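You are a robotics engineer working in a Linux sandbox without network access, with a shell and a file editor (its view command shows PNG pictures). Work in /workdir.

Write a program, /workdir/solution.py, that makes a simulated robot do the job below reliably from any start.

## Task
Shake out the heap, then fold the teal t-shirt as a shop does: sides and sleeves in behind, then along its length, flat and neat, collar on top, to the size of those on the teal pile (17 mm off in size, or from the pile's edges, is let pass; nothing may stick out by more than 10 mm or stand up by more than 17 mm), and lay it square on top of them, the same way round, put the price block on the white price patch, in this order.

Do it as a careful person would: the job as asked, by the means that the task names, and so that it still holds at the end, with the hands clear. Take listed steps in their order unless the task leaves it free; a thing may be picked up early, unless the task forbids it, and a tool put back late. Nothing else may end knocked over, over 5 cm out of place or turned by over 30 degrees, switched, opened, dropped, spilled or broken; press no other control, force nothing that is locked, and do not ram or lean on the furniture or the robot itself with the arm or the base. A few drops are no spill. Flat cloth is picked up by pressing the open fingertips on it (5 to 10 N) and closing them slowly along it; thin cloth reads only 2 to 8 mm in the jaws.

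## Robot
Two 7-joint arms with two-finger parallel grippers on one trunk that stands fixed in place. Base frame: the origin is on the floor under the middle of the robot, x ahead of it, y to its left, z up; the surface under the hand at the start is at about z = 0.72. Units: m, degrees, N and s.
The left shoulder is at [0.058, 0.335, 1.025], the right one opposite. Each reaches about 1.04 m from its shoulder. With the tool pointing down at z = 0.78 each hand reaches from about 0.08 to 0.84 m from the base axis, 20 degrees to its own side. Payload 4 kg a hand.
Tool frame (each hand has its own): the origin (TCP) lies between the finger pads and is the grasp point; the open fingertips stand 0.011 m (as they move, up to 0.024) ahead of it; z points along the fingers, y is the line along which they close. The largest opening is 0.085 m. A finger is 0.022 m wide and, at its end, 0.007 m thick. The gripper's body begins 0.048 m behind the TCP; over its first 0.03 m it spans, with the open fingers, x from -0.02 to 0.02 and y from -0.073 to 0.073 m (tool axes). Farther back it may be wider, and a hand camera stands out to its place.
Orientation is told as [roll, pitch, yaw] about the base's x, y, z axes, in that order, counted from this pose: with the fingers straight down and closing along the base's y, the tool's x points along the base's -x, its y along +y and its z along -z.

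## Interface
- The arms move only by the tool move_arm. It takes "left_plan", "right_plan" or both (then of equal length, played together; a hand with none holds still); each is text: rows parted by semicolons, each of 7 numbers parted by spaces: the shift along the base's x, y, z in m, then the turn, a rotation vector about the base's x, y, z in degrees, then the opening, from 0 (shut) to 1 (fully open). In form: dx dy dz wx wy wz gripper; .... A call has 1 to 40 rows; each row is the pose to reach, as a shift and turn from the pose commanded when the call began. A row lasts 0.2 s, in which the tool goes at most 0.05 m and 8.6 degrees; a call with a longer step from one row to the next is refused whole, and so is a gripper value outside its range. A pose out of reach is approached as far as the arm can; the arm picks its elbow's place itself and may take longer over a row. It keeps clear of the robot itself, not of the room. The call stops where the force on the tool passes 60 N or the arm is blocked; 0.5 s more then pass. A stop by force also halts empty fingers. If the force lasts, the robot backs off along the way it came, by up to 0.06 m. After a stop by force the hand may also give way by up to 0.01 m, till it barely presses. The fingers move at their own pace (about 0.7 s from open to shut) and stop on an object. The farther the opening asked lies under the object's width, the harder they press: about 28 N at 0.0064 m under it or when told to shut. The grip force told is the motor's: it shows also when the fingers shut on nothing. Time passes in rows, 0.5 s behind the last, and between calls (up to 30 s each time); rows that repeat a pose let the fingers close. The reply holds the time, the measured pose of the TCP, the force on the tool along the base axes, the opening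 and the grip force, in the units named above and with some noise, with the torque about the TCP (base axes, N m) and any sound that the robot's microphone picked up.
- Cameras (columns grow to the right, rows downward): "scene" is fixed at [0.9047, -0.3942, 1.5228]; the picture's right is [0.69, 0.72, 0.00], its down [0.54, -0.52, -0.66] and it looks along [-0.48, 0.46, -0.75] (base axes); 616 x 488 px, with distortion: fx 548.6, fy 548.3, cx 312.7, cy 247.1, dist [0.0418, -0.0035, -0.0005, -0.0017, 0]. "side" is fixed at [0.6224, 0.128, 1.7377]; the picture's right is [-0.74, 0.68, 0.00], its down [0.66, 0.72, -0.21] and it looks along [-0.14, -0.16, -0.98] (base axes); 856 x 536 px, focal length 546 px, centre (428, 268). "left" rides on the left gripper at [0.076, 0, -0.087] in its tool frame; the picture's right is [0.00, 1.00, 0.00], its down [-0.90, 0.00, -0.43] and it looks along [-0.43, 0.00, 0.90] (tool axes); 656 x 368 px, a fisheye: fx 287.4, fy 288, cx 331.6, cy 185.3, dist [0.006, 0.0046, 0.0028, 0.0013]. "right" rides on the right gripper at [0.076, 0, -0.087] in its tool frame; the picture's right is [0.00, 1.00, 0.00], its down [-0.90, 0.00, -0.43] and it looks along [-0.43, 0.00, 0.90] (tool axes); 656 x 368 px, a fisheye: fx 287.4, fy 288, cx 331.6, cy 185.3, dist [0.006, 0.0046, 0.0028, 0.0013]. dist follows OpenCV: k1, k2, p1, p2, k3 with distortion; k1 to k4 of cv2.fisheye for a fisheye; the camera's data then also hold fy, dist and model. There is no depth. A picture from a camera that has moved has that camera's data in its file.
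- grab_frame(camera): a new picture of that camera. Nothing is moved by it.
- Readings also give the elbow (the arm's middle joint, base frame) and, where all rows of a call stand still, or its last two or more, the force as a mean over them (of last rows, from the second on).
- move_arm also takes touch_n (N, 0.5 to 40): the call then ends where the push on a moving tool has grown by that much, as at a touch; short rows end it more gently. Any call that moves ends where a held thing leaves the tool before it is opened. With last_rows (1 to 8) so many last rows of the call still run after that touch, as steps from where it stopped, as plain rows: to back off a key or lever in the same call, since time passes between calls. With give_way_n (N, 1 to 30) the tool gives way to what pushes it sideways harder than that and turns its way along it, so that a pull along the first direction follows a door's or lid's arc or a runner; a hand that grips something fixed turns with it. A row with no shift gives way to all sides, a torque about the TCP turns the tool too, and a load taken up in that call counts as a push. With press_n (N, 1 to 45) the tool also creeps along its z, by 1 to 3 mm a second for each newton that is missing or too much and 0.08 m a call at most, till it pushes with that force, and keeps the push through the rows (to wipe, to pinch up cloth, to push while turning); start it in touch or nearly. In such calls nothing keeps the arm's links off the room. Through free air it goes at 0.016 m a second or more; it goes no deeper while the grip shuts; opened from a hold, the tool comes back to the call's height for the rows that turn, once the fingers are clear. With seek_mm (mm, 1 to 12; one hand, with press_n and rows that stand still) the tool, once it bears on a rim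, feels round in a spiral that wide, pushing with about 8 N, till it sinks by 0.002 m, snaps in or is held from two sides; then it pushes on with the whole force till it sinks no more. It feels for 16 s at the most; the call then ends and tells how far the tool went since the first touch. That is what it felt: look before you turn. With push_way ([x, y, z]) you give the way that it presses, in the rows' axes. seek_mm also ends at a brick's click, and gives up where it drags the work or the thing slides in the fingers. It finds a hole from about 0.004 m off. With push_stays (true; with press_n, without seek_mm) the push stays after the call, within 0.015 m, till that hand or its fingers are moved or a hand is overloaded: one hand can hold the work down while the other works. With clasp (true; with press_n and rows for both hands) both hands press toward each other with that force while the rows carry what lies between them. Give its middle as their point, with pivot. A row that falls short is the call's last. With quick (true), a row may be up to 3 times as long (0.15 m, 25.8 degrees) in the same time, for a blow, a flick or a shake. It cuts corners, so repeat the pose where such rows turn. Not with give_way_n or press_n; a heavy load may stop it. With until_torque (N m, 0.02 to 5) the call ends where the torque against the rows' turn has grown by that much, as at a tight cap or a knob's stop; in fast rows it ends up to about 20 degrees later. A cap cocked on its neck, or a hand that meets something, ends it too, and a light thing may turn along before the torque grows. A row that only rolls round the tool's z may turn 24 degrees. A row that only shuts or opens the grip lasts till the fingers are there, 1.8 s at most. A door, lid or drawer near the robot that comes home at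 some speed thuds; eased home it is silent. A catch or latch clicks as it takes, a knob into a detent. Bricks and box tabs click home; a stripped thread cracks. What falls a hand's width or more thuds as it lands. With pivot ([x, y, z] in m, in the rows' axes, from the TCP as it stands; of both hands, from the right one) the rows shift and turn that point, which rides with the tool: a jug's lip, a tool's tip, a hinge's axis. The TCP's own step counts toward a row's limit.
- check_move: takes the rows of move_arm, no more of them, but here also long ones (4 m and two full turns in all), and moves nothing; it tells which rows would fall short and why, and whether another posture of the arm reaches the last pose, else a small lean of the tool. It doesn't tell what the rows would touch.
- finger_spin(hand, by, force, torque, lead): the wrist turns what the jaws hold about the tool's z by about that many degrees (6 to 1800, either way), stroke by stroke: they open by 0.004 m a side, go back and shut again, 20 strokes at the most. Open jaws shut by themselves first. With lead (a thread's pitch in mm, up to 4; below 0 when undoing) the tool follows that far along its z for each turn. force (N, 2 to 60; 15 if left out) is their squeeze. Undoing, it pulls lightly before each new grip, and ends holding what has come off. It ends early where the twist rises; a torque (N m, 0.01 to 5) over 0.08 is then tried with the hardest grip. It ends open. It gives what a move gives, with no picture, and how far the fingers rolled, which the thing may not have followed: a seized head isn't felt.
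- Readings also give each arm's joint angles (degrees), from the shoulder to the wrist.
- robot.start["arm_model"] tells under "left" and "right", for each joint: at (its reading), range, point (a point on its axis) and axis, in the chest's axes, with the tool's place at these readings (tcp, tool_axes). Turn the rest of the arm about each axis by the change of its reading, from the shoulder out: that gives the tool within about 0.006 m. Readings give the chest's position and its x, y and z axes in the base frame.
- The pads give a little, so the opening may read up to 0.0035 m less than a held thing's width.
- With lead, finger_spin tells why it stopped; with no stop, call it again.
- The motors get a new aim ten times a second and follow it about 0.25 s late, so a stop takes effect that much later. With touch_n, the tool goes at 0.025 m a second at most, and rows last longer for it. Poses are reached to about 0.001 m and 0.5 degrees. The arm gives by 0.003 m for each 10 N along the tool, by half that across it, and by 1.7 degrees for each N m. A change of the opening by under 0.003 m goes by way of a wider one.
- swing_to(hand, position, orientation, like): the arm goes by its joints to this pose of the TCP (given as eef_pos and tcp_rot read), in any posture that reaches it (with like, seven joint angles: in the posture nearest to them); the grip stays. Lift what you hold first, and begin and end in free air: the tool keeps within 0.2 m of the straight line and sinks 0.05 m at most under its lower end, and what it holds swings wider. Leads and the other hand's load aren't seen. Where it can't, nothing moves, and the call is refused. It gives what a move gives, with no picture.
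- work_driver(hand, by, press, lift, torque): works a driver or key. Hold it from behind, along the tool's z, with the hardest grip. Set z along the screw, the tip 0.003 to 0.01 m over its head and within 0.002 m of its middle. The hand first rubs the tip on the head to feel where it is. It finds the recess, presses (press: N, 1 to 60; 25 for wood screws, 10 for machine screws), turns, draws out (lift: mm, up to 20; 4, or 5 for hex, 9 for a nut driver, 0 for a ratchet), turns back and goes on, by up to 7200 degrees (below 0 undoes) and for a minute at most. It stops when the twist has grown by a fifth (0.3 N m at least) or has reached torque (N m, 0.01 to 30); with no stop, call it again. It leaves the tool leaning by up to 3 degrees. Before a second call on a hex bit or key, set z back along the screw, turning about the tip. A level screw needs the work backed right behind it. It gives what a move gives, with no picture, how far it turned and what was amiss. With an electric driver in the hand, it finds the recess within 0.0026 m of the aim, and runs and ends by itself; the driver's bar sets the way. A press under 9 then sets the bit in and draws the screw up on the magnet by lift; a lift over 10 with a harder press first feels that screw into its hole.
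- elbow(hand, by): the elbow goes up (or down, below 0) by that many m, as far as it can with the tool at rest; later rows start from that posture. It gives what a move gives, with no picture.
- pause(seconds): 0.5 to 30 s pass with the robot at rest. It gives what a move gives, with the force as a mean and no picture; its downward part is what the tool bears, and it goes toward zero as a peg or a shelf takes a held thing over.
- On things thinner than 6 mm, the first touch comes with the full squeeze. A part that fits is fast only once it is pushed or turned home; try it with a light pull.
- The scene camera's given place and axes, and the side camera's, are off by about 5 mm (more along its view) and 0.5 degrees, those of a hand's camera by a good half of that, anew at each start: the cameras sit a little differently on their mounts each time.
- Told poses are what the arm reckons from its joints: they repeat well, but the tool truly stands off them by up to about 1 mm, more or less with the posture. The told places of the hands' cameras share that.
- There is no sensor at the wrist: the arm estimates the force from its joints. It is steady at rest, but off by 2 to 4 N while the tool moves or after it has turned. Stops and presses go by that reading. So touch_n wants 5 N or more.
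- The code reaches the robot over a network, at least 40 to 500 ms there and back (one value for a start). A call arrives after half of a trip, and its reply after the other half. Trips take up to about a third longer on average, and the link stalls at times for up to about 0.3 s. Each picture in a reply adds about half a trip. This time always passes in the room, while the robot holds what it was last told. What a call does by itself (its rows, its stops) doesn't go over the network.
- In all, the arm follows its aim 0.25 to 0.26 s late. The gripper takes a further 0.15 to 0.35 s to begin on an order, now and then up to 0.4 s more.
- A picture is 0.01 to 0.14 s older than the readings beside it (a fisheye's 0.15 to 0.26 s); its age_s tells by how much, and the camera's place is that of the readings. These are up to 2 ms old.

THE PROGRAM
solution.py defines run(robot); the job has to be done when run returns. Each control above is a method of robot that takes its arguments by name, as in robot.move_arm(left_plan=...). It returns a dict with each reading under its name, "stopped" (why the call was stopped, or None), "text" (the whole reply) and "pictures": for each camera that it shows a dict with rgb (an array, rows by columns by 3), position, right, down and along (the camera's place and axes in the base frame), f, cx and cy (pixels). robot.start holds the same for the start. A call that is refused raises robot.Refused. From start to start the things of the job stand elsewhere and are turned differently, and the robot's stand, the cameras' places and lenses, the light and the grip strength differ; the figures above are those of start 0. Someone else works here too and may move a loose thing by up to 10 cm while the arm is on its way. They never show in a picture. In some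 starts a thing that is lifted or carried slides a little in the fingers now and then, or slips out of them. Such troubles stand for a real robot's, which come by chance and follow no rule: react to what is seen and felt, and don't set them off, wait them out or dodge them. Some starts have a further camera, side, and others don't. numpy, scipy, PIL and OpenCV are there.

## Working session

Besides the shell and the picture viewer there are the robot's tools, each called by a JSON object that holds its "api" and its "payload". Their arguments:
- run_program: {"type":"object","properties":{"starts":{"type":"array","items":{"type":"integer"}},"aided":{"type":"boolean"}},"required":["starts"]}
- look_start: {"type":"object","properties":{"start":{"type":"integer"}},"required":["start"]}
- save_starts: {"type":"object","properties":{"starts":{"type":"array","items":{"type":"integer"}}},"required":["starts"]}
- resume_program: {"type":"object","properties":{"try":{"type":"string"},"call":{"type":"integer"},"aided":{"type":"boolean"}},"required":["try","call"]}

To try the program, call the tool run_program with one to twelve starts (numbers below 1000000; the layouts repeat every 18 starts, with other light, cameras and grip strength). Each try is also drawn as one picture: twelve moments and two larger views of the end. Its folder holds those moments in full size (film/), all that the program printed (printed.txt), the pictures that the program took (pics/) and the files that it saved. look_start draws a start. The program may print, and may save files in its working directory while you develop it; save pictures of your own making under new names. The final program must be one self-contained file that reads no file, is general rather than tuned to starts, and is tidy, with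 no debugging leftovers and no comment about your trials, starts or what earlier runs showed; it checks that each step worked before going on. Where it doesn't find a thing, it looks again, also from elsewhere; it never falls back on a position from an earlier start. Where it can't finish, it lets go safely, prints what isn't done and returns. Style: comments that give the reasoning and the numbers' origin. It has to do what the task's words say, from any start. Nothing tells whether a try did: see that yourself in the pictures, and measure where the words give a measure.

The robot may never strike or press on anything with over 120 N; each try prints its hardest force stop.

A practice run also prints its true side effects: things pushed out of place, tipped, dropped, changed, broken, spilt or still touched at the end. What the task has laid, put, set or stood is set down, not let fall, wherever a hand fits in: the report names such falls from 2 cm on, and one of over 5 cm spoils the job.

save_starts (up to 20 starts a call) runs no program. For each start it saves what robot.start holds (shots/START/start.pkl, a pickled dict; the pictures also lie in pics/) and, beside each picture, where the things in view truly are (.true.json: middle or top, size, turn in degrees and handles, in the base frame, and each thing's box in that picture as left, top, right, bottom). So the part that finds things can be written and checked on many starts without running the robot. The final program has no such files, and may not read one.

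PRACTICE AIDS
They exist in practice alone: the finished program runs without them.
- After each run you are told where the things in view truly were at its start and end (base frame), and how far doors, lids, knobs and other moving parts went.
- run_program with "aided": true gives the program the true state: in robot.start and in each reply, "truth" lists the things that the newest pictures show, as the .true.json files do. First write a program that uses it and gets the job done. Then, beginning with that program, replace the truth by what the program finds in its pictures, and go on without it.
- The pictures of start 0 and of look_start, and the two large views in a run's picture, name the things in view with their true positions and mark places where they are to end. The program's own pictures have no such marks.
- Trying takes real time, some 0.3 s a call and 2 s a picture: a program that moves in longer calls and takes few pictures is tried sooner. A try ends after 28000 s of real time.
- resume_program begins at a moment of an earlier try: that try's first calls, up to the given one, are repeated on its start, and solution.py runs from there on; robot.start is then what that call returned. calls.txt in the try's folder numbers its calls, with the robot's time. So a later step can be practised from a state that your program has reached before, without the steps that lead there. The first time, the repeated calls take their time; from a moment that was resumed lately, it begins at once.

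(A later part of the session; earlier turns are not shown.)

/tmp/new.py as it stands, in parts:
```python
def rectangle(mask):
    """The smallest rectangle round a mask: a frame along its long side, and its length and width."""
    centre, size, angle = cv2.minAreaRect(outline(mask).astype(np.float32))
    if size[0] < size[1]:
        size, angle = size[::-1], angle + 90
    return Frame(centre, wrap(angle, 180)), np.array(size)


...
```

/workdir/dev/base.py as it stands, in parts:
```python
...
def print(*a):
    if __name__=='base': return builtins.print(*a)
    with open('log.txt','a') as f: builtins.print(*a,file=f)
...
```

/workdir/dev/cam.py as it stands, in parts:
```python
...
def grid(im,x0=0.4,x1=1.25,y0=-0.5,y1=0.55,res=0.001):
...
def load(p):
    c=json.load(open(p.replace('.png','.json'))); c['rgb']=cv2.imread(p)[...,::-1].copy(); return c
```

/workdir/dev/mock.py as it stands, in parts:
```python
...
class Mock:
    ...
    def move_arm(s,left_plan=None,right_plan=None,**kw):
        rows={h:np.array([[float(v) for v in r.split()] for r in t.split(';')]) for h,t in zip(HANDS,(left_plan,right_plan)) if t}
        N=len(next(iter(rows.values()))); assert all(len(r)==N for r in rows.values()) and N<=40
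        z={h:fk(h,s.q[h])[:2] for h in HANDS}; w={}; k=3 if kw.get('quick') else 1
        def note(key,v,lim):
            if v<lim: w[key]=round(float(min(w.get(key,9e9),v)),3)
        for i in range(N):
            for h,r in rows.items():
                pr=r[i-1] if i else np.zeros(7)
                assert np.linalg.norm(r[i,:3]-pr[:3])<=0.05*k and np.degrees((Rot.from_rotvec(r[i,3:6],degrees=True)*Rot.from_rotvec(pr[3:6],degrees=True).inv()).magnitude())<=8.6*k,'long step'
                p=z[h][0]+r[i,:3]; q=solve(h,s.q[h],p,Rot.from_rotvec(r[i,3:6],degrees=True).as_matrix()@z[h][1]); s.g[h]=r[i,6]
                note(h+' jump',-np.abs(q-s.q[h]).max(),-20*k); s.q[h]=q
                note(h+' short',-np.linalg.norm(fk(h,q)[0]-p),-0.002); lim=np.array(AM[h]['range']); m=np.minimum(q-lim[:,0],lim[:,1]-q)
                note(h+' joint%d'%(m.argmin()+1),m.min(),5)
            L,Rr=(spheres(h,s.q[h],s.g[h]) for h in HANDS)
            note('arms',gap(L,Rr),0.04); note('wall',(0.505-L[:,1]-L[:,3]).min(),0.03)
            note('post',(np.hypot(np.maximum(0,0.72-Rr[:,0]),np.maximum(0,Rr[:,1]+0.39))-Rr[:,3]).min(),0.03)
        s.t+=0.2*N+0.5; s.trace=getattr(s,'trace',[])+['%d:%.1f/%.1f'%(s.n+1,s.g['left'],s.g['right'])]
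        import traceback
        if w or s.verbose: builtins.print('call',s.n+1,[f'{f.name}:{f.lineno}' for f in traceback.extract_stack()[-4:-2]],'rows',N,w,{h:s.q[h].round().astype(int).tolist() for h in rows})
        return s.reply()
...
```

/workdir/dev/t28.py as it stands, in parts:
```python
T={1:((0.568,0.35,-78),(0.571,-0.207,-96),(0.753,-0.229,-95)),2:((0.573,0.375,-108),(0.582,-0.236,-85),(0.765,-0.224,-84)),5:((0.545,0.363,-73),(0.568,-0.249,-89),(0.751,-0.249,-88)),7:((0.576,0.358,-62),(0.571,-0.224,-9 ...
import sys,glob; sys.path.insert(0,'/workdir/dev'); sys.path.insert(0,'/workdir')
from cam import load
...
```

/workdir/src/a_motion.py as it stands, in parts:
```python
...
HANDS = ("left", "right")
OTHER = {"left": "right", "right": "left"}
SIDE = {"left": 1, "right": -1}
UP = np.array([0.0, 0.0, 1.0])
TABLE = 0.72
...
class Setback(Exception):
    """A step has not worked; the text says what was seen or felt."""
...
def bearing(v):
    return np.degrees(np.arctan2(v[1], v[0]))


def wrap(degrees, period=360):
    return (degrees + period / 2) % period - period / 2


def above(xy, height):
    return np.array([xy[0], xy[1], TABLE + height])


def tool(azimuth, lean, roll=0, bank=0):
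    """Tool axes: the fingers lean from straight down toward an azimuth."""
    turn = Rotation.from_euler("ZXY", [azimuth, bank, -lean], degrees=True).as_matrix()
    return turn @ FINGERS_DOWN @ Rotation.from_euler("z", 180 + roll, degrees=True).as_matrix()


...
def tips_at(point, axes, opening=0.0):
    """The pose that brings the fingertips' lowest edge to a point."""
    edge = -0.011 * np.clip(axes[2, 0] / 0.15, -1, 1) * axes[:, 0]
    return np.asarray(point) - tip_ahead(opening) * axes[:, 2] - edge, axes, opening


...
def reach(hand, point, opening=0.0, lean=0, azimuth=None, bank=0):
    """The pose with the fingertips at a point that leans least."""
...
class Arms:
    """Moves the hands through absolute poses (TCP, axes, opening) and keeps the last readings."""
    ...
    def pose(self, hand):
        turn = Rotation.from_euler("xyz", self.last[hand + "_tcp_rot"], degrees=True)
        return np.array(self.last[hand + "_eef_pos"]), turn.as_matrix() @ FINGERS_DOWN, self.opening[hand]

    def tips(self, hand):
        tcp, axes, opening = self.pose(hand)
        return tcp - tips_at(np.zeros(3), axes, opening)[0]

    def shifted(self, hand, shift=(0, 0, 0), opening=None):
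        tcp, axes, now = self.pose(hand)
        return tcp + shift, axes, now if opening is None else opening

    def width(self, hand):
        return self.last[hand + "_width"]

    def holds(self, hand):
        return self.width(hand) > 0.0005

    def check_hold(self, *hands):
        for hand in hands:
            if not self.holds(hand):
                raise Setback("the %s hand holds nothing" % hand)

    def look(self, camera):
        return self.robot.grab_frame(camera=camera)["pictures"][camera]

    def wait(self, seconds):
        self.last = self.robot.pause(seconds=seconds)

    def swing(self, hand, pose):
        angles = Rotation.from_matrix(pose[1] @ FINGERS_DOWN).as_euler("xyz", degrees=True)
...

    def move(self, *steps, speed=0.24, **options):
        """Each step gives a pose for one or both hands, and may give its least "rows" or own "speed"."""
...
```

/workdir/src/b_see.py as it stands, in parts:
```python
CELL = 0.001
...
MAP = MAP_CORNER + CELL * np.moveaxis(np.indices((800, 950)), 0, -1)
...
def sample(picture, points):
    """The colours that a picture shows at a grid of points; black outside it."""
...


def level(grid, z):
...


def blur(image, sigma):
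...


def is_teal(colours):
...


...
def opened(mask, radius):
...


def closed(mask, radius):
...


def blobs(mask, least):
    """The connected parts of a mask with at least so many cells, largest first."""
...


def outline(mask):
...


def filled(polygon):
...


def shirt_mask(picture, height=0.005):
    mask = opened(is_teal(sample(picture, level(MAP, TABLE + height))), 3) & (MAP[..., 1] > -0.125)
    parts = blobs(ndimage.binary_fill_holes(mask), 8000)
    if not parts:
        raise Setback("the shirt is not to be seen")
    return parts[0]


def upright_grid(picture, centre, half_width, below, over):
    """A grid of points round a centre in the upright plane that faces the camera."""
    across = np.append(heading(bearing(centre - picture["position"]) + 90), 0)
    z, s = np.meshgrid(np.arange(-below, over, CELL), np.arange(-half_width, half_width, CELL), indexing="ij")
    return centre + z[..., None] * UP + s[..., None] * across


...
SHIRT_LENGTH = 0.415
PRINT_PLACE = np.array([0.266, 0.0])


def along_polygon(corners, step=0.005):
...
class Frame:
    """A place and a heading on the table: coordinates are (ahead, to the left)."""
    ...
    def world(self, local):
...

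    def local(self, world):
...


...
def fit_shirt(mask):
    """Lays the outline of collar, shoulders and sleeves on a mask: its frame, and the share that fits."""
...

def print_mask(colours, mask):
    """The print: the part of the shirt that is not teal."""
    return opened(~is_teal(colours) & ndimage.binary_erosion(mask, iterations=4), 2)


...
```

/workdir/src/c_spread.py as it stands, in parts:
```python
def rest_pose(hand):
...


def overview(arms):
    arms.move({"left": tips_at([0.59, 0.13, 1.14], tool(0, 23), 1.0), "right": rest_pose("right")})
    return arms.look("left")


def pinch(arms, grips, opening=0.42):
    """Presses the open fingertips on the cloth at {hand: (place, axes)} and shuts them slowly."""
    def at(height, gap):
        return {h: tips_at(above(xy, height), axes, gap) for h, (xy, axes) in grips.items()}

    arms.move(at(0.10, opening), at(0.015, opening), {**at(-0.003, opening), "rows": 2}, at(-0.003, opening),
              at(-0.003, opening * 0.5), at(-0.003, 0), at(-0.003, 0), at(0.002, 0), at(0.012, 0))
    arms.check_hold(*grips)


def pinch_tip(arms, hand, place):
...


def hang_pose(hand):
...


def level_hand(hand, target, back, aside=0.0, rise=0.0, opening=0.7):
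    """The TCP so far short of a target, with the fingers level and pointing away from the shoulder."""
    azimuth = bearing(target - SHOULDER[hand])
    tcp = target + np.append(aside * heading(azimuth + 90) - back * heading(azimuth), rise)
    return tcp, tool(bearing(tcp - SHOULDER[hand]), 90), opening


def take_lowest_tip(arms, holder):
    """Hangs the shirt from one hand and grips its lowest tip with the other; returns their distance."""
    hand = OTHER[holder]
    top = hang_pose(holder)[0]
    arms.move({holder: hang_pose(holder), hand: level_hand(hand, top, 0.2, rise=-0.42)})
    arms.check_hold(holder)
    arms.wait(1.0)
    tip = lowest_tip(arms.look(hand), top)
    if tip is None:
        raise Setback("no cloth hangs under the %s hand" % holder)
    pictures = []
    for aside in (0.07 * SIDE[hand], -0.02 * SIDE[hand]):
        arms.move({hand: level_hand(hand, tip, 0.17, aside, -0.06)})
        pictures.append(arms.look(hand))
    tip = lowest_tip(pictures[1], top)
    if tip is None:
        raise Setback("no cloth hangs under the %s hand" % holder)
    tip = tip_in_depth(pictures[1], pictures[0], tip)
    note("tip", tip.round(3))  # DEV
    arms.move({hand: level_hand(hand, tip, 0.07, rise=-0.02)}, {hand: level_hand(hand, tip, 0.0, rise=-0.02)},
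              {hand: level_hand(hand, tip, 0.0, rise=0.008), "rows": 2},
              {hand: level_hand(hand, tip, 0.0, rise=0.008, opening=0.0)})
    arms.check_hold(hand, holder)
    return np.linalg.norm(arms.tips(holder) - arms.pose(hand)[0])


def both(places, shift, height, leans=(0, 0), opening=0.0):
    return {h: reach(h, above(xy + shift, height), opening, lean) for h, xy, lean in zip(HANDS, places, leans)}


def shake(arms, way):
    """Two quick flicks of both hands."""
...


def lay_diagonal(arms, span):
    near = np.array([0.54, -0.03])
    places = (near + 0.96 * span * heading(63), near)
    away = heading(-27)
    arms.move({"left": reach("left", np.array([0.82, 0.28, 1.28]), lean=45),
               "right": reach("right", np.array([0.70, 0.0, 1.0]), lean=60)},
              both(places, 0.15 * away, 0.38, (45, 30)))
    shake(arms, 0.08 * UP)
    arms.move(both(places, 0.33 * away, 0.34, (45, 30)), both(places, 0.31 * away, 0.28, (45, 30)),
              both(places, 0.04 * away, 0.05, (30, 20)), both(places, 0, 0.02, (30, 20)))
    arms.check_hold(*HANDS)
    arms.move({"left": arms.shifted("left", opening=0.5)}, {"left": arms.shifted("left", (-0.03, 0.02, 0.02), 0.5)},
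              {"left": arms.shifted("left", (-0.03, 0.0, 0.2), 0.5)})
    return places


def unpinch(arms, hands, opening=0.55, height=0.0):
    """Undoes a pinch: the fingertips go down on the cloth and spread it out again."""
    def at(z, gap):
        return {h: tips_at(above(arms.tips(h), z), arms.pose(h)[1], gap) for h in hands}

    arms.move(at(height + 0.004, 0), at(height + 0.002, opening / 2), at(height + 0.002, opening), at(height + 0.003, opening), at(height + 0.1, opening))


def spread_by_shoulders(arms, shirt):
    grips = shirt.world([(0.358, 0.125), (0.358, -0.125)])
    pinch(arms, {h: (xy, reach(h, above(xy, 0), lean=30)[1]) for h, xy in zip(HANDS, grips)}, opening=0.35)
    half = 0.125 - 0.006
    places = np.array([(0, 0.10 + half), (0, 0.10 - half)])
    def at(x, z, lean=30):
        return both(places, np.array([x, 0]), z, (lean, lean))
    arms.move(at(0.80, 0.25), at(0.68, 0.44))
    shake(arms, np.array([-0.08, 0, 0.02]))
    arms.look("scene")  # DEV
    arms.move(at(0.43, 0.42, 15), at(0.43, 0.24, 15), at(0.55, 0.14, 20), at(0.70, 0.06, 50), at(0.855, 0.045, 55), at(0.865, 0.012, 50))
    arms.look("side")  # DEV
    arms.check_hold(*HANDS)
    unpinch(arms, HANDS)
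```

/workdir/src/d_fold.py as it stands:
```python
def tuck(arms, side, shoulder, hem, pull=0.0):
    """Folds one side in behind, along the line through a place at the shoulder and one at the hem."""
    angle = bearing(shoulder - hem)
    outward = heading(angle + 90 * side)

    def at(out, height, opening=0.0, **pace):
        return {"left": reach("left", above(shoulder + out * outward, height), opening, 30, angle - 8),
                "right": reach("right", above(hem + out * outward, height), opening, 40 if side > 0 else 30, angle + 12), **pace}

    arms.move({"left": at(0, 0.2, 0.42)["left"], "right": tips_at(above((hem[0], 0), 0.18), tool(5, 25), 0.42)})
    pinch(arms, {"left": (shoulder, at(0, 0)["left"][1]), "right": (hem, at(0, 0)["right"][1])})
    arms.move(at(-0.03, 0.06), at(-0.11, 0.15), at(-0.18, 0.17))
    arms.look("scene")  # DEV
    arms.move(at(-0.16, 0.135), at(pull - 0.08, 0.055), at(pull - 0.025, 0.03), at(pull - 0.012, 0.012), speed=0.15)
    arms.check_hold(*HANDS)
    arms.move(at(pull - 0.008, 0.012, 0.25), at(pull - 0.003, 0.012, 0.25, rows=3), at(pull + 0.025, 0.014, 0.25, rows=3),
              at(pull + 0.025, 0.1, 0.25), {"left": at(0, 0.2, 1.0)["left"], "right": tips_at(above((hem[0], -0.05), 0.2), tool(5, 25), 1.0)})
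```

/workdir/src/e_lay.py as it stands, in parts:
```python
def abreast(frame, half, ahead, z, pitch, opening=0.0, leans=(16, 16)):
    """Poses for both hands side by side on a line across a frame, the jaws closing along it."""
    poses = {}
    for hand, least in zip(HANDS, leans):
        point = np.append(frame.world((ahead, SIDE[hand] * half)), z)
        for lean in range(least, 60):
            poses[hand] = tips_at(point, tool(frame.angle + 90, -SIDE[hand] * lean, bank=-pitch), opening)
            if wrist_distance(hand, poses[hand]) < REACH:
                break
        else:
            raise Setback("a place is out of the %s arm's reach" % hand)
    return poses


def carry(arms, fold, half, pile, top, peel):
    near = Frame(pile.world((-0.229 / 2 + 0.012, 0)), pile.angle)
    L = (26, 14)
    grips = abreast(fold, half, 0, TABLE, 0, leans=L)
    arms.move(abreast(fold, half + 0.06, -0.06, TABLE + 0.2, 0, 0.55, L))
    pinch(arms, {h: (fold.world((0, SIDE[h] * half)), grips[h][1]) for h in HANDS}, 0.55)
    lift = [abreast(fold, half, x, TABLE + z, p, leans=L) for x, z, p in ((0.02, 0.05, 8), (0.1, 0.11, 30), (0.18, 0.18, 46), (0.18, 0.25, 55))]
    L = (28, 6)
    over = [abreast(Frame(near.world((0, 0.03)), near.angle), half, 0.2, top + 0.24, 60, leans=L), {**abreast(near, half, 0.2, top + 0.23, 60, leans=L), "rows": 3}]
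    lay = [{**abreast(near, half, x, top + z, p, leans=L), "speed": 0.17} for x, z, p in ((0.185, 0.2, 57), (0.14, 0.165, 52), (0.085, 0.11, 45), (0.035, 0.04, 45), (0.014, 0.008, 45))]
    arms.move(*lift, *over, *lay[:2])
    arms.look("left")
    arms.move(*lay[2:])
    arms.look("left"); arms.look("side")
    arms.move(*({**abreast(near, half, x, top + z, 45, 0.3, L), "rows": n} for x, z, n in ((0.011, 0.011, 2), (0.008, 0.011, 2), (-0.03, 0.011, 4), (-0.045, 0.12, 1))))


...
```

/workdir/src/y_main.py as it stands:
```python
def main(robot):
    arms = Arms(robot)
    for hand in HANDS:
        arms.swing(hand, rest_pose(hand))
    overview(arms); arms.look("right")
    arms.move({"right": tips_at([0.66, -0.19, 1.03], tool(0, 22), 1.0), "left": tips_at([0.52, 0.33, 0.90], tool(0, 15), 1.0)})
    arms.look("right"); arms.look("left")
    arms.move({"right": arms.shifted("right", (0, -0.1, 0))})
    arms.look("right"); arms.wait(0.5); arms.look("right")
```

```bash
cd /workdir && cp -r src /tmp/src_old && python3 - <<'EOF'
import re
s=open('src/b_see.py').read()
# drop the old helpers
a=s.index('def shirt_mask'); b=s.index('def upright_grid'); s=s[:a]+s[b:]
a=s.index('def print_mask'); s=s[:a]
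s+='''def rectangle(mask):
    """The smallest rectangle round a mask: a frame along its long side, and its length and width."""
    centre, size, angle = cv2.minAreaRect(outline(mask).astype(np.float32))
    if size[0] < size[1]:
        size, angle = size[::-1], angle + 90
    return Frame(centre, wrap(angle, 180)), np.array(size)


def teal_parts(colours, but=False):
    return blobs(ndimage.binary_fill_holes(opened(is_teal(colours) & ~np.asarray(but), 3)), 5000)


def find_print(colours, mask):
    """The middle of the round print within a mask, and the share of it that shows."""
    parts = blobs(ndimage.binary_fill_holes(opened(~is_teal(colours) & mask, 2)), 150)
    if not parts:
        return None, 0.0
    return MAP[parts[0]].mean(0), parts[0].sum() * CELL ** 2 / PRINT_AREA


class Cloth:
    """The shirt on the table, as one picture from above shows it."""

    def __init__(self, colours, mask):
        self.mask, self.rim = mask, outline(mask)
        self.print_place, self.print_share = find_print(colours, mask)

    def edges(self, frame, ahead):
        """The left and the right edge, so far along a frame."""
        rim = frame.local(self.rim)
        across = rim[np.abs(rim[:, 0] - ahead) < 0.004, 1]
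        if not len(across):
            raise Setback("the shirt is shorter than it should be")
        return np.array([across.max(), across.min()])

    def body(self):
        """For a shirt that lies lengthwise, print up: the frame of its middle line, and its length.

        The line runs through the print, parallel to the sides; the collar's tips lie SHIRT_LENGTH ahead.
        """
        frame = Frame(self.print_place, bearing(self.print_place - MAP[self.mask].mean(0)))
        for _ in range(3):
            cells = frame.local(MAP[self.mask])
            near, far = (cells[np.abs(cells[:, 0] - x) < 0.025] for x in (-0.20, -0.09))
            if not len(near):
                raise Setback("the shirt is shorter than it should be")
            frame = Frame(frame.origin, frame.angle + bearing(far.mean(0) - near.mean(0)))
        ahead = frame.local(self.rim)[:, 0]
        return Frame(frame.world((ahead.max() - SHIRT_LENGTH, 0)), frame.angle), np.ptp(ahead)


def relief(pictures, grid, levels):
    """Heights over a grid of places: the level at which two pictures show the same weave."""
    greys = [dict(p, rgb=np.log(np.sum(p["rgb"], -1) + 30.0)) for p in pictures]
    costs = []
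    for z in levels:
        views = [sample(p, level(grid, z)) for p in greys]
        views = [blur(v, 0.8) - blur(v, 4) for v in views]
        a, b = (v / np.sqrt(blur(v * v, 5) + 1e-5) for v in views)
        costs.append(blur((a - b) ** 2, 6))
    return levels[np.argmin(costs, 0)]


def patch_of(frame, length, width):
    """A grid of places that covers a rectangle round a frame's origin."""
    return frame.world(np.moveaxis(np.mgrid[-length / 2:length / 2:CELL, -width / 2:width / 2:CELL], 0, -1))


def pile_outline(pictures, z):
    """The frame (toward the collar) and the size of a rectangle of teal with the print on it, or None."""
    views = [sample(p, level(MAP, z)) for p in pictures]
    for mask in teal_parts(views[0], but=~is_teal(views[-1])):
        frame, size = rectangle(mask)
        place, share = find_print(views[0], mask)
        if share > 0.5 and 0.14 < size[1] and size[0] < 0.3 and mask.sum() * CELL ** 2 > 0.85 * size.prod():
            turn = 90 * round(wrap(bearing(frame.origin - place) - frame.angle) / 90)
            return Frame(frame.origin, frame.angle + turn), size
    return None


def white_label(picture, z, size):
    """The frame of the white rectangle of about this size, at this height; None if there is none."""
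    colours = blur(sample(picture, level(MAP, z)), 1)
    teal = is_teal(colours)
    wood = (colours[..., 0] > 1.2 * colours[..., 2] + 5) & ~teal
    if not wood.any():
        return None
    grey, blue = colours.min(-1), colours[..., 2] / (colours.sum(-1) + 1)
    neutral = (blue > np.median(blue[wood]) + 0.04) & ~teal
    for contrast in (1.3, 1.5, 1.15):
        mask = ndimage.binary_fill_holes(closed(neutral & (grey > contrast * np.median(grey[wood])), 7))
        for part in blobs(opened(mask & closed(neutral, 3), 6), 600):
            frame, seen = rectangle(part)
            if np.abs(seen - size).max() < 0.009 and part.sum() * CELL ** 2 > 0.8 * seen.prod():
                return frame
    return None


'''
s=s.replace('PRINT_PLACE = np.array([0.266, 0.0])\n','PRINT_PLACE = np.array([0.266, 0.0])\nPRINT_AREA = np.pi * 0.062 ** 2\n')
open('src/b_see.py','w').write(s)
EOF
cat > /tmp/t.py <<'EOF'
import sys,glob; sys.path.insert(0,'/workdir/dev')
from cam import load
exec(open('/workdir/src/a_motion.py').read()+open('/workdir/src/b_see.py').read())
for f in ['022_start0/pics/047','022_start0/pics/057','022_start0/pics/068']+[x[5:-9] for r in ('016','017','018','019','020') for x in sorted(glob.glob('runs/%s_start0/pics/*left.png'%r))]:
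    p=load('runs/'+f+'_left.png'); col=sample(p,level(MAP,0.725)); c=Cloth(col,teal_parts(col,MAP[...,1]<-0.125)[0])
    try:
        fr,L=c.body(); print(f,round(c.print_share,2),fr.origin.round(3),round(fr.angle,1),round(L,3),fr.local(c.print_place).round(3),[(c.edges(fr,x)*1000).round().astype(int).tolist() for x in (0.03,0.1,0.18,0.27,0.35)])
    except Exception as e: print(f,e)
EOF
python3 /tmp/t.py
```

```text
022_start0/pics/047 0.92 [0.52  0.105] -0.2 0.441 [ 0.275 -0.   ] [[168, -140], [164, -139], [164, -136], [187, -189], [150, -146]]
022_start0/pics/057 0.92 [0.521 0.123] 1.5 0.435 [0.28 0.  ] [[100, -145], [96, -144], [98, -145], [96, -214], [102, -164]]
022_start0/pics/068 0.91 [0.519 0.104] 2.3 0.434 [ 0.281 -0.   ] [[112, -71], [111, -71], [111, -69], [106, -68], [113, -70]]
016_start0/pics/048 0.95 [0.49 0.09] 4.0 0.424 [ 0.263 -0.   ] [[117, -137], [143, -119], [155, -158], [252, -206], [161, -232]]
017_start0/pics/035 0.89 [0.54  0.016] 31.9 0.463 [0.268 0.   ] [[21, -70], [46, -104], [81, -209], [122, -207], [197, -137]]
017_start0/pics/047 0.78 [0.53  0.126] 0.2 0.423 [ 0.284 -0.   ] [[168, -144], [164, -139], [163, -139], [184, -157], [162, -154]]
018_start0/pics/046 0.92 [0.498 0.107] -0.5 0.441 [0.274 0.   ] [[168, -140], [165, -138], [165, -137], [193, -189], [153, -145]]
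018_start0/pics/056 0.93 [0.496 0.123] -0.0 0.436 [ 0.278 -0.   ] [[106, -144], [105, -142], [105, -141], [102, -207], [102, -162]]
018_start0/pics/066 0.86 [0.494 0.128] -0.8 0.421 [0.28 0.  ] [[102, -65], [102, -65], [100, -62], [98, -67], [97, -78]]
019_start0/pics/068 0.86 [0.494 0.128] -0.8 0.421 [0.28 0.  ] [[103, -65], [102, -65], [100, -62], [98, -67], [97, -78]]Traceback (most recent call last):
  File "/tmp/t.py", line 5, in <module>
    p=load('runs/'+f+'_left.png'); col=sample(p,level(MAP,0.725)); c=Cloth(col,teal_parts(col,MAP[...,1]<-0.125)[0])
                                                                               ~~~~~~~~~~~~~~~~~~~~~~~~~~~~~~~~~^^^
IndexError: list index out of range
```

```bash
cd /workdir && python3 - <<'EOF'
s=open('src/b_see.py').read()
a=s.index('    def body(self)'); b=s.index('def relief')
s=s[:a]+'''    def body(self):
        """For a shirt that lies stretched out, print up: the frame of its middle line, and its length.

        The line runs from midway between the sides through the print; the collar's tips lie SHIRT_LENGTH ahead.
        """
        cells = MAP[self.mask]
        skirt = cells
        for _ in range(4):
            frame = Frame(self.print_place, bearing(self.print_place - skirt.mean(0)))
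            ahead = frame.local(cells)[:, 0]
            skirt = cells[np.abs(ahead + 0.19) < 0.03]
            if not len(skirt):
                raise Setback("the shirt is shorter than it should be")
        return Frame(frame.world((ahead.max() - SHIRT_LENGTH, 0)), frame.angle), np.ptp(ahead)

    def widths(self, frame, stations):
        return np.array([np.ptp(self.edges(frame, ahead)) for ahead in stations])


'''+s[b:]
open('src/b_see.py','w').write(s)

s=open('src/c_spread.py').read()
a=s.index('def overview'); b=s.index('def pinch(')
s=s[:a]+'''def aside_pose(hand):
    """A pose that leaves the middle of the table, and the view of it, to the other hand."""
    return rest_pose(hand) if hand == "right" else tips_at([0.56, 0.335, 1.04], tool(0, 25), 1.0)


def overview(arms, hand="left"):
    place = [0.59, 0.13, 1.14] if hand == "left" else [0.585, 0.06, 1.12]
    arms.move({hand: tips_at(place, tool(0, 23), 1.0), OTHER[hand]: aside_pose(OTHER[hand])})
    return arms.look(hand)


def see_shirt(arms, pile, hands=HANDS):
    """The shirt on the table, or None if neither hand's camera shows it beside the pile."""
    for hand in hands:
        picture = overview(arms, hand)
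        colours = sample(picture, level(MAP, TABLE + 0.005))
        parts = teal_parts(colours, but=pile.hides(picture, TABLE + 0.005))
        if parts:
            return Cloth(colours, parts[0])
    raise Setback("the shirt is not to be seen on the table")


'''+s[b:]
s=s.replace('''def pinch(arms, grips, opening=0.42):''','''def pinch(arms, grips, opening=0.42, floor=0.0):''').replace('return {h: tips_at(above(xy, height), axes, gap) for h, (xy, axes) in grips.items()}','return {h: tips_at(above(xy, floor + height), axes, gap) for h, (xy, axes) in grips.items()}')
a=s.index('def take_lowest_tip'); b=s.index('def both(')
s=s[:a]+'''def locate_lowest_tip(arms, hand, top):
    """Finds the lowest tip of the hanging shirt from afar, then its depth from two near places."""
    def seen_from(pose):
        arms.move({hand: pose})
        arms.check_hold(OTHER[hand])
        picture = arms.look(hand)
        return picture, lowest_tip(picture, top)

    _, tip = seen_from(level_hand(hand, top, 0.2, rise=-0.42))
    oblique, _ = seen_from(level_hand(hand, tip, 0.17, 0.07 * SIDE[hand], -0.06))
    straight, tip = seen_from(level_hand(hand, tip, 0.17, -0.02 * SIDE[hand], -0.06))
    return tip_in_depth(straight, oblique, tip)


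def take_lowest_tip(arms, holder):
    """Hangs the shirt from one hand and grips its lowest tip with the other; returns their distance."""
    hand = OTHER[holder]
    top = hang_pose(holder)[0]
    arms.move({holder: hang_pose(holder), hand: level_hand(hand, top, 0.2, rise=-0.42)})
    for bite in (0.010, 0.016, 0.022):
        tip = locate_lowest_tip(arms, hand, top)
        note("tip", tip.round(3))  # DEV
        arms.move({hand: level_hand(hand, tip, 0.07, rise=-0.02)}, {hand: level_hand(hand, tip, 0.0, rise=-0.02)},
                  {hand: level_hand(hand, tip, 0.0, rise=bite), "rows": 2},
                  {hand: level_hand(hand, tip, 0.0, rise=bite, opening=0.0)})
        if arms.holds(hand):
            break
        arms.move({hand: level_hand(hand, tip, 0.07, rise=bite)})
    arms.check_hold(hand, holder)
    return np.linalg.norm(arms.tips(holder) - arms.pose(hand)[0])


'''+s[b:]
s=s.replace('rise=0.0, opening=0.7):','rise=0.0, opening=0.85):')
a=s.index('    arms.move({"left": arms.shifted("left", opening=0.5)}'); b=s.index('def unpinch')
s=s[:a]+'''    arms.move({h: arms.shifted(h, opening=0.5) for h in HANDS},
              {h: arms.shifted(h, (-0.03, 0.02 * SIDE[h], 0.02), 0.5) for h in HANDS},
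              {h: arms.shifted(h, (-0.03, 0.0, 0.15), 0.5) for h in HANDS})


'''+s[b:]
a=s.index('def spread_by_shoulders')
s=s[:a]+'''def inside(cloth, place, depth):
    """The nearest place that lies so deep within the shirt's outline."""
    cells = MAP[ndimage.distance_transform_edt(cloth.mask) * CELL >= depth]
    return cells[np.linalg.norm(cells - place, axis=1).argmin()]


def spread_by_shoulders(arms, cloth, shirt):
    grips = [inside(cloth, xy, 0.016) for xy in shirt.world([(0.358, 0.125), (0.358, -0.125)])]
    pinch(arms, {h: (xy, reach(h, above(xy, 0), lean=30)[1]) for h, xy in zip(HANDS, grips)}, opening=0.35)
    half = np.linalg.norm(grips[0] - grips[1]) / 2 - 0.006
    places = np.array([(0, 0.10 + half), (0, 0.10 - half)])

    def at(x, z, lean=30):
        return both(places, np.array([x, 0]), z, (lean, lean))

    arms.move(at(0.80, 0.25), at(0.68, 0.44))
    shake(arms, np.array([-0.08, 0, 0.02]))
    arms.move(at(0.43, 0.42, 15), at(0.43, 0.24, 15), at(0.55, 0.14, 20), at(0.70, 0.06, 50), at(0.88, 0.045, 55),
              at(0.89, 0.012, 50))
    arms.check_hold(*HANDS)
    unpinch(arms, HANDS)


def spread_by_tips(arms, place):
    pinch_tip(arms, "left", place)
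    arms.move({"left": arms.shifted("left", 0.15 * UP)})
    span = take_lowest_tip(arms, "left")
    note("span", span)  # DEV
    lay_diagonal(arms, span)


def lies_open(cloth):
    if cloth.print_share < 0.75 or cloth.mask.sum() * CELL ** 2 < 0.115:
        return False
    body, length = cloth.body()
    widths = cloth.widths(body, (0.04, 0.1, 0.16))
    note("open?", body.origin.round(3), round(body.angle, 1), round(length, 3), widths.round(3))  # DEV
    return abs(body.angle) < 12 and 0.395 < length < 0.455 and np.all(np.abs(widths - 0.308) < 0.022)


def shake_out(arms, pile):
    """Works on the shirt till it lies open, print up and collar away; returns how it lies."""
    turned_over = False
    for _ in range(8):
        cloth = see_shirt(arms, pile)
        note("cloth", cloth.mask.sum(), round(cloth.print_share, 2))  # DEV
        if lies_open(cloth):
            return cloth
        shirt, fit = fit_shirt(cloth.mask)
        note("fit", shirt.origin.round(3), round(shirt.angle), round(fit, 2))  # DEV
        known = fit > 0.5 and cloth.mask.sum() * CELL ** 2 > 0.065
        if known and abs(shirt.angle) < 40 and (cloth.print_share > 0 or turned_over):
            spread_by_shoulders(arms, cloth, shirt)
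            turned_over = False
        elif known:
            spread_by_tips(arms, inside(cloth, shirt.world((0.298, -0.247)), 0.008))
            turned_over = True
        else:
            distance = np.linalg.norm(cloth.rim - MAP[cloth.mask].mean(0), axis=1)
            spread_by_tips(arms, inside(cloth, cloth.rim[distance.argmax()], 0.008))
            turned_over = False
    raise Setback("the shirt does not lie open")


'''
open('src/c_spread.py','w').write(s)
s=open('src/b_see.py').read()
s=s.replace('''    if not parts:
        return None
    points = grid[parts[0]]''','''    if not parts:
        raise Setback("no cloth hangs under the hand")
    points = grid[parts[0]]''')
open('src/b_see.py','w').write(s)

s=open('src/d_fold.py').read()
s=s.replace('    arms.look("scene")  # DEV\n','').replace('pull=0.0','pull=0.01')
s+='''STATIONS = (0.355, 0.05)
STRIP_WIDTHS = np.array([0.168, 0.180])


def fold_sides(arms, cloth, pile):
    """Tucks in the left side, then the right one, whose line is measured off from the first fold."""
    body, _ = cloth.body()
    report(cloth)  # DEV
    tuck(arms, 1, *body.world(np.transpose([STATIONS, STRIP_WIDTHS / 2 - 0.012])))
    cloth = see_shirt(arms, pile)
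    report(cloth)  # DEV
    body = Frame(cloth.print_place, body.angle)
    body = Frame(body.world((body.local(cloth.rim)[:, 0].max() - SHIRT_LENGTH, 0)), body.angle)
    first = np.array([cloth.edges(body, ahead)[0] for ahead in STATIONS])
    note("first", first.round(3))  # DEV
    if np.abs(first - STRIP_WIDTHS / 2).max() > 0.03:
        raise Setback("the left side has not gone in")
    tuck(arms, -1, *body.world(np.transpose([STATIONS, first - STRIP_WIDTHS + 0.005])))
    cloth = see_shirt(arms, pile, ("right", "left"))
    report(cloth)  # DEV
    arms.move({"right": arms.shifted("right", (0, -0.1, 0))}); arms.look("right")  # DEV
    body, length = cloth.body()
    if length < 0.39 or np.abs(cloth.widths(body, np.arange(0.04, 0.37, 0.02)) - 0.18).max() > 0.03:
        raise Setback("the sides are not folded in evenly")
    return cloth


'''
open('src/d_fold.py','w').write(s)

s=open('src/e_lay.py').read()
s=s[:s.index('def carry')]+'''def stereo_pair(arms, place):
    """Two pictures of a place from above, 0.1 m apart, by the right hand's camera."""
    pictures = []
    for aside in (0.06, -0.04):
        arms.move({"right": tips_at([place[0] - 0.11, max(place[1], -0.27) + aside, 1.03], tool(0, 23), 1.0),
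                   "left": aside_pose("left")})
        pictures.append(arms.look("right"))
    return pictures


class Pile:
    """The pile of folded shirts: its frame (from its middle toward the collar), its size and its top."""

    def __init__(self, arms):
        self.top = TABLE + 0.05
        self.locate(arms)
        spot = self.frame.world((-0.04, 0))
        arms.move({"right": tips_at([*spot, self.top + 0.03], tool(0, 15), 0.3)})
        arms.move({"right": arms.shifted("right", -0.06 * UP)}, speed=0.015, touch_n=6)
        if not arms.last["stopped"]:
            raise Setback("the pile is not to be felt where it is seen")
        self.top = arms.tips("right")[2]
        note("top", self.top)  # DEV
        arms.move({"right": arms.shifted("right", 0.1 * UP)})

    def locate(self, arms):
        for place in ([0.60, -0.21, 1.08], [0.66, -0.05, 1.1], [0.55, -0.3, 1.14]):
            arms.move({"right": tips_at(place, tool(0, 23), 1.0), "left": aside_pose("left")})
            found = pile_outline([arms.look("right")], self.top - 0.015)
            found = found and pile_outline(stereo_pair(arms, found[0].origin), self.top - 0.015)
            if found:
                self.frame, self.size = found
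                note("pile", self.frame.origin.round(3), round(self.frame.angle, 1), self.size.round(3))  # DEV
                return
        raise Setback("the pile is not to be seen")

    def hides(self, picture, z):
        """The part of the map at a height that the pile covers, as a camera sees it."""
        corners = self.frame.world((self.size / 2 + 0.012) * [(1, 1), (1, -1), (-1, -1), (-1, 1)])
        eye = np.asarray(picture["position"])
        shadow = eye[:2] + (corners - eye[:2]) * (eye[2] - z) / (eye[2] - self.top)
        return filled(cv2.convexHull(np.vstack([corners, shadow]).astype(np.float32))[:, 0])


def fold_onto_pile(arms, strip, pile):
    body, _ = strip.body()
    ahead = SHIRT_LENGTH - pile.size[0] - 0.002
    middles = [(x, strip.edges(body, x).mean()) for x in np.linspace(ahead, 0.36, 8)]
    slope, offset = np.polyfit(*np.transpose(middles), 1)
    fold = Frame(body.world((ahead, offset + slope * ahead)), body.angle + np.degrees(slope))
    half = np.ptp(strip.edges(body, ahead)) / 2 - 0.04
    note("fold", fold.origin.round(3), round(fold.angle, 1), round(half, 3))  # DEV
    leans = (26, 14)
    grips = abreast(fold, half, 0, TABLE, 0, leans=leans)
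    arms.move(abreast(fold, half + 0.06, -0.06, TABLE + 0.2, 0, 0.55, leans))
    pinch(arms, {h: (fold.world((0, SIDE[h] * half)), grips[h][1]) for h in HANDS}, 0.55)
    peel = ((0.02, 0.05, 5), (0.1, 0.10, 30), (0.2, 0.17, 45), (0.22, 0.24, 55), (0.2, 0.31, 55))
    arms.move(*(abreast(fold, half, x, TABLE + z, pitch, leans=leans) for x, z, pitch in peel), speed=0.15)
    arms.check_hold(*HANDS)
    near = Frame(pile.frame.world((0.012 - pile.size[0] / 2, 0)), pile.frame.angle)

    def at(x, z, pitch, opening=0.0, **pace):
        return {**abreast(near, half, x, pile.top + z, pitch, opening, (30, 4)), **pace}

    arms.move(at(0.225, 0.26, 68), at(0.225, 0.245, 68, rows=3))
    arms.check_hold(*HANDS)
    arms.move(at(0.22, 0.195, 64), at(0.13, 0.10, 48), at(0.04, 0.035, 45), at(0.014, 0.008, 45), speed=0.15)
    arms.move(at(0.011, 0.013, 45, 0.3, rows=2), at(0.008, 0.016, 45, 0.3, rows=2), at(-0.03, 0.018, 45, 0.3, rows=4),
              at(-0.045, 0.12, 45, 0.3), {"left": reach("left", np.array([0.62, 0.1, 0.95]), 1.0, 50)})


def pat(arms, pile, places):
    """Presses the folded shirt flat at these places."""
    steps = []
    for place in places:
        axes = reach("right", np.append(place, pile.top), 0.25, 15, pile.frame.angle)[1]
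        steps += [{"right": tips_at([*place, pile.top + z], axes, 0.25)} for z in (0.06, 0.02, 0.003, 0.003, 0.06)]
    arms.move(*steps)


def stack_shirt(arms):
    pile = Pile(arms)
    strip = fold_sides(arms, shake_out(arms, pile), pile)
    pile.locate(arms)
    fold_onto_pile(arms, strip, pile)
    stereo_pair(arms, pile.frame.origin)
    pat(arms, pile, pile.frame.world([(s * x, s * 0.06) for s in (1, -1) for x in (-0.08, -0.025, 0.025, 0.08)]))
    stereo_pair(arms, pile.frame.origin)


'''
s=s.replace('''        for lean in range(least, 60):
            poses[hand] = tips_at(point, tool(frame.angle + 90, -SIDE[hand] * lean, bank=-pitch), opening)
''','''        for more in range(30):
            axes = tool(frame.angle + 90, -SIDE[hand] * (least + more), bank=-min(pitch + more, 75))
            poses[hand] = tips_at(point, axes, opening)
''')
open('src/e_lay.py','w').write(s)

open('src/f_block.py','w').write('''BLOCK_SIZE = np.array([0.05, 0.03])
BLOCK_HEIGHT = 0.03
PATCH_SIZE = np.array([0.09, 0.07])
BOARD = 0.009


def search(arms, z, size, views):
    """Looks for a white rectangle from one (hand, place) after another."""
    for hand, place in views:
        arms.move({hand: tips_at(place, tool(0, 20), 1.0), OTHER[hand]: aside_pose(OTHER[hand])})
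        frame = white_label(arms.look(hand), z, size)
        if frame:
            note("label", size, frame.origin.round(3), round(frame.angle))  # DEV
            return frame
    return None


def close_view(hand, place):
    return hand, [place[0] - 0.06, np.clip(place[1], -0.3, 0.34), 0.92]


def find_block(arms, hand=None, near=None):
    views = [("left", [0.57, 0.25, 1.1]), ("right", [0.57, -0.15, 1.1]), ("left", [0.48, 0.33, 1.0]),
             ("right", [0.5, 0.0, 1.0]), ("left", [0.68, 0.2, 1.05])]
    block = search(arms, TABLE + BLOCK_HEIGHT, BLOCK_SIZE, ([close_view(hand, near)] if hand else []) + views)
    if not block:
        raise Setback("the price block is not to be seen")
    return block


def move_block(arms, hand, block, goal, floor=0.0):
    """Carries the block low over the table and sets it down by touch, its long side along the goal's frame."""
    across, lean = (0, -10) if hand == "left" else (90, 15)
    width = BLOCK_SIZE[1 if hand == "left" else 0]

    def at(frame, height, opening):
        return {hand: (above(frame.origin, height), tool(wrap(frame.angle + 90, 180) - 90 + across, lean), opening)}

    grip = 0.03
    arms.move(at(block, 0.12, 1.0), at(block, grip, 1.0), at(block, grip, 0.0))
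    if abs(arms.width(hand) - width) > 0.006:
        raise Setback("the %s hand has missed the price block" % hand)
    arms.move(at(block, grip + floor + 0.009, 0.0), at(goal, grip + floor + 0.009, 0.0), speed=0.15)
    arms.check_hold(hand)
    arms.move(at(goal, grip + floor - 0.004, 0.0), speed=0.012, touch_n=6)
    arms.move({hand: arms.shifted(hand, opening=0.9)}, {hand: arms.shifted(hand, 0.12 * UP, 0.9)})


def place_block(arms):
    block = find_block(arms)
    block = find_block(arms, "left", block.origin)
    move_block(arms, "left", block, Frame((0.58, 0.03), 90))
    patch = search(arms, TABLE + BOARD, PATCH_SIZE, [("right", [0.53, -0.23, 0.98])])
    block = find_block(arms, "right", (0.58, 0.03))
    move_block(arms, "right", block, patch, BOARD)
    find_block(arms, "right", patch.origin)


''')
open('src/y_main.py','w').write('''def main(robot):
    arms = Arms(robot)
    for hand in HANDS:
        arms.swing(hand, rest_pose(hand))
    stack_shirt(arms)
    place_block(arms)
    arms.move({h: rest_pose(h) for h in HANDS})
''')
s=open('src/z_dev.py').read()
s+='''def report(c):
    try:
        fr,L=c.body(); note('body',round(c.print_share,2),fr.origin.round(3),round(fr.angle,1),round(L,3),fr.local(c.print_place).round(3)[0],[(c.edges(fr,x)*1000).round().astype(int).tolist() for x in (0.04,0.1,0.18,0.27,0.355)])
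    except Setback as e: note('body',e)
'''
open('src/z_dev.py','w').write(s)
s=open('src/a_motion.py').read()
s=s.replace('''    def look(self, camera):
''','''    def look(self, camera):
        self.wait(0.5)
''')
open('src/a_motion.py','w').write(s)
EOF
cat > /tmp/patch.py <<'EOF'
import sys,os; sys.path.insert(0,'/workdir/dev')
from cam import load
PX,PY,PA=map(float,os.environ.get('PILE','0.751,-0.254,1').split(','))
BX,BY,BA=map(float,os.environ.get('BLOCK','0.568,0.395,-64').split(','))
seq=iter(os.environ.get('SEQ','015_start1/pics/006,015_start1/pics/027,015_start0/pics/028,022_start0/pics/047,022_start0/pics/057,022_start0/pics/068').split(','))
def see_shirt(arms,pile,hands=HANDS):
    overview(arms,hands[0]); p=load('/workdir/runs/'+next(seq)+'_left.png'); col=sample(p,level(MAP,0.725))
    return Cloth(col,teal_parts(col,pile.hides(p,0.725)|(MAP[...,1]<-0.125))[0])
def pile_outline(p,z): return Frame((PX,PY),PA),np.array([0.226,0.184])
def lowest_tip(p,top): return top-[0,0,0.47]
def tip_in_depth(a,b,t): return t
blk=[Frame((BX,BY),BA)]
def white_label(p,z,size): return blk[0] if size[0]<0.06 else Frame((PX-0.18,PY),PA+90)
_mb=move_block
def move_block(arms,hand,block,goal,*a,**k):
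    w=Arms.width; Arms.width=lambda s,h:0.03 if h=='left' else 0.05
    _mb(arms,hand,block,goal,*a,**k); Arms.width=w; blk[0]=goal
_mv=Arms.move
def mv(s,*a,**k):
    if 'touch_n' in k and k['speed']==0.015: a=({'right':s.shifted('right',-0.03*UP)},)
    _mv(s,*a,**k)
    if 'touch_n' in k: s.last['stopped']='touch'
Arms.move=mv
EOF
sed -i 's/extract_stack()\[-4:-2\]/extract_stack()[-5:-3]/' dev/mock.py
cat src/[a-z]_*.py > solution.py; python3 dev/mock.py 3 /tmp/patch.py; cat /tmp/mock/log.txt
```

```text
call 40 ['spread_by_tips:570', 'take_lowest_tip:494'] rows 12 {'right jump': -31.812} {'left': [12, 23, -9, 38, 6, 55, -2], 'right': [2, 56, -44, 131, 3, -86, 35]}
call 51 ['spread_by_tips:572', 'lay_diagonal:524'] rows 9 {'right jump': -43.306} {'left': [1, 39, -5, 52, 4, 43, -2], 'right': [48, 31, 52, 67, -35, 64, 22]}
call 61 ['shake_out:596', 'spread_by_shoulders:561'] rows 23 {'right jump': -44.39} {'left': [9, 66, 4, 73, 14, -10, -16], 'right': [19, 72, -3, 59, -66, -2, 69]}
call 70 ['fold_sides:634', 'tuck:622'] rows 16 {'arms': 0.039} {'left': [9, 59, -6, 39, 5, 50, 1], 'right': [69, 39, 57, 95, -37, 41, 3]}
call 95 ['fold_onto_pile:723', 'pinch:456'] rows 13 {'arms': 0.038} {'left': [3, 64, 4, 60, -34, 60, -75], 'right': [33, 73, 24, 39, -45, 62, 85]}
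call 96 ['stack_shirt:752', 'fold_onto_pile:725'] rows 16 {'arms': 0.024} {'left': [-6, 46, -15, 66, -44, 20, -43], 'right': [40, 60, 37, 40, -41, 28, 91]}
call 97 ['stack_shirt:752', 'fold_onto_pile:732'] rows 12 {'arms': 0.016} {'left': [37, 60, 5, 51, -57, -2, -49], 'right': [-17, 44, -28, 90, -18, -20, 123]}
call 98 ['stack_shirt:752', 'fold_onto_pile:734'] rows 13 {'arms': 0.015} {'left': [29, 63, -27, 84, -42, -26, -61], 'right': [-19, 50, -27, 121, -17, -34, 120]}
call 99 ['stack_shirt:752', 'fold_onto_pile:735'] rows 25 {'arms': 0.015} {'left': [17, 24, -7, 117, -9, -11, 11], 'right': [-23, 28, -30, 129, -22, -21, 119]}
call 100 ['stack_shirt:753', 'stereo_pair:672'] rows 12 {'right jump': -38.206} {'left': [11, 11, 15, 99, -5, 46, 5], 'right': [57, 43, 81, 80, -51, 70, 22]}
call 106 ['stack_shirt:754', 'pat:745'] rows 40 {'post': 0.011} {'right': [20, 68, 64, 47, -63, 73, 23]}
call 107 ['stack_shirt:754', 'pat:745'] rows 20 {'post': 0.01} {'right': [34, 56, 65, 85, -63, 61, 43]}
mock ok, t 202.89999999999995 calls 137 3:1.0/1.0 12:1.0/0.3 15:1.0/1.0 18:0.0/1.0 20:0.0/0.8 30:0.0/0.0 34:0.5/0.5 35:1.0/1.0 38:0.0/1.0 40:0.0/0.8 50:0.0/0.0 54:0.5/0.5 55:1.0/1.0 58:0.0/0.0 62:0.6/0.6 63:1.0/1.0 66:0.4/0.4 67:0.0/0.0 70:1.0/1.0 74:0.4/0.4 75:0.0/0.0 78:1.0/1.0 94:0.6/0.6 95:0.0/0.0 99:1.0/0.3 100:1.0/1.0 106:1.0/0.2 108:1.0/1.0 120:0.0/1.0 123:0.9/1.0 124:1.0/1.0 130:1.0/0.0 133:1.0/0.9 134:1.0/1.0
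pile [ 0.751 -0.254] 1.0 [0.226 0.184]
top 0.7699581862953663
cloth 26767 0.0
fit [ 0.465 -0.048] 31 0.46
tip [0.744 0.125 0.96 ]
span 0.43993471634104514
cloth 84313 0.0
fit [0.473 0.103] 12 0.93
tip [0.744 0.125 0.96 ]
span 0.44003929666302666
cloth 98677 0.92
fit [0.507 0.099] 11 0.83
cloth 129533 0.92
open? [0.517 0.124] -4.2 0.439 [0.308 0.304 0.302]
body 0.92 [0.517 0.124] -4.2 0.439 0.279 [[151, -157], [153, -152], [157, -145], [183, -176], [151, -147]]
body 0.92 [0.53  0.088] 8.7 0.447 0.274 [[131, -116], [120, -124], [110, -135], [97, -199], [94, -141]]
first [0.107 0.075]
body 0.91 [0.523 0.134] -4.0 0.435 0.277 [[86, -96], [92, -91], [100, -80], [105, -70], [121, -62]]
pile [ 0.751 -0.254] 1.0 [0.226 0.184]
fold [0.71  0.131] 3.0 0.05
label [0.05 0.03] [0.568 0.395] -64
label [0.05 0.03] [0.568 0.395] -64
label [0.09 0.07] [ 0.571 -0.254] 91
label [0.05 0.03] [0.58 0.03] 90
label [0.05 0.03] [ 0.571 -0.254] 91
```

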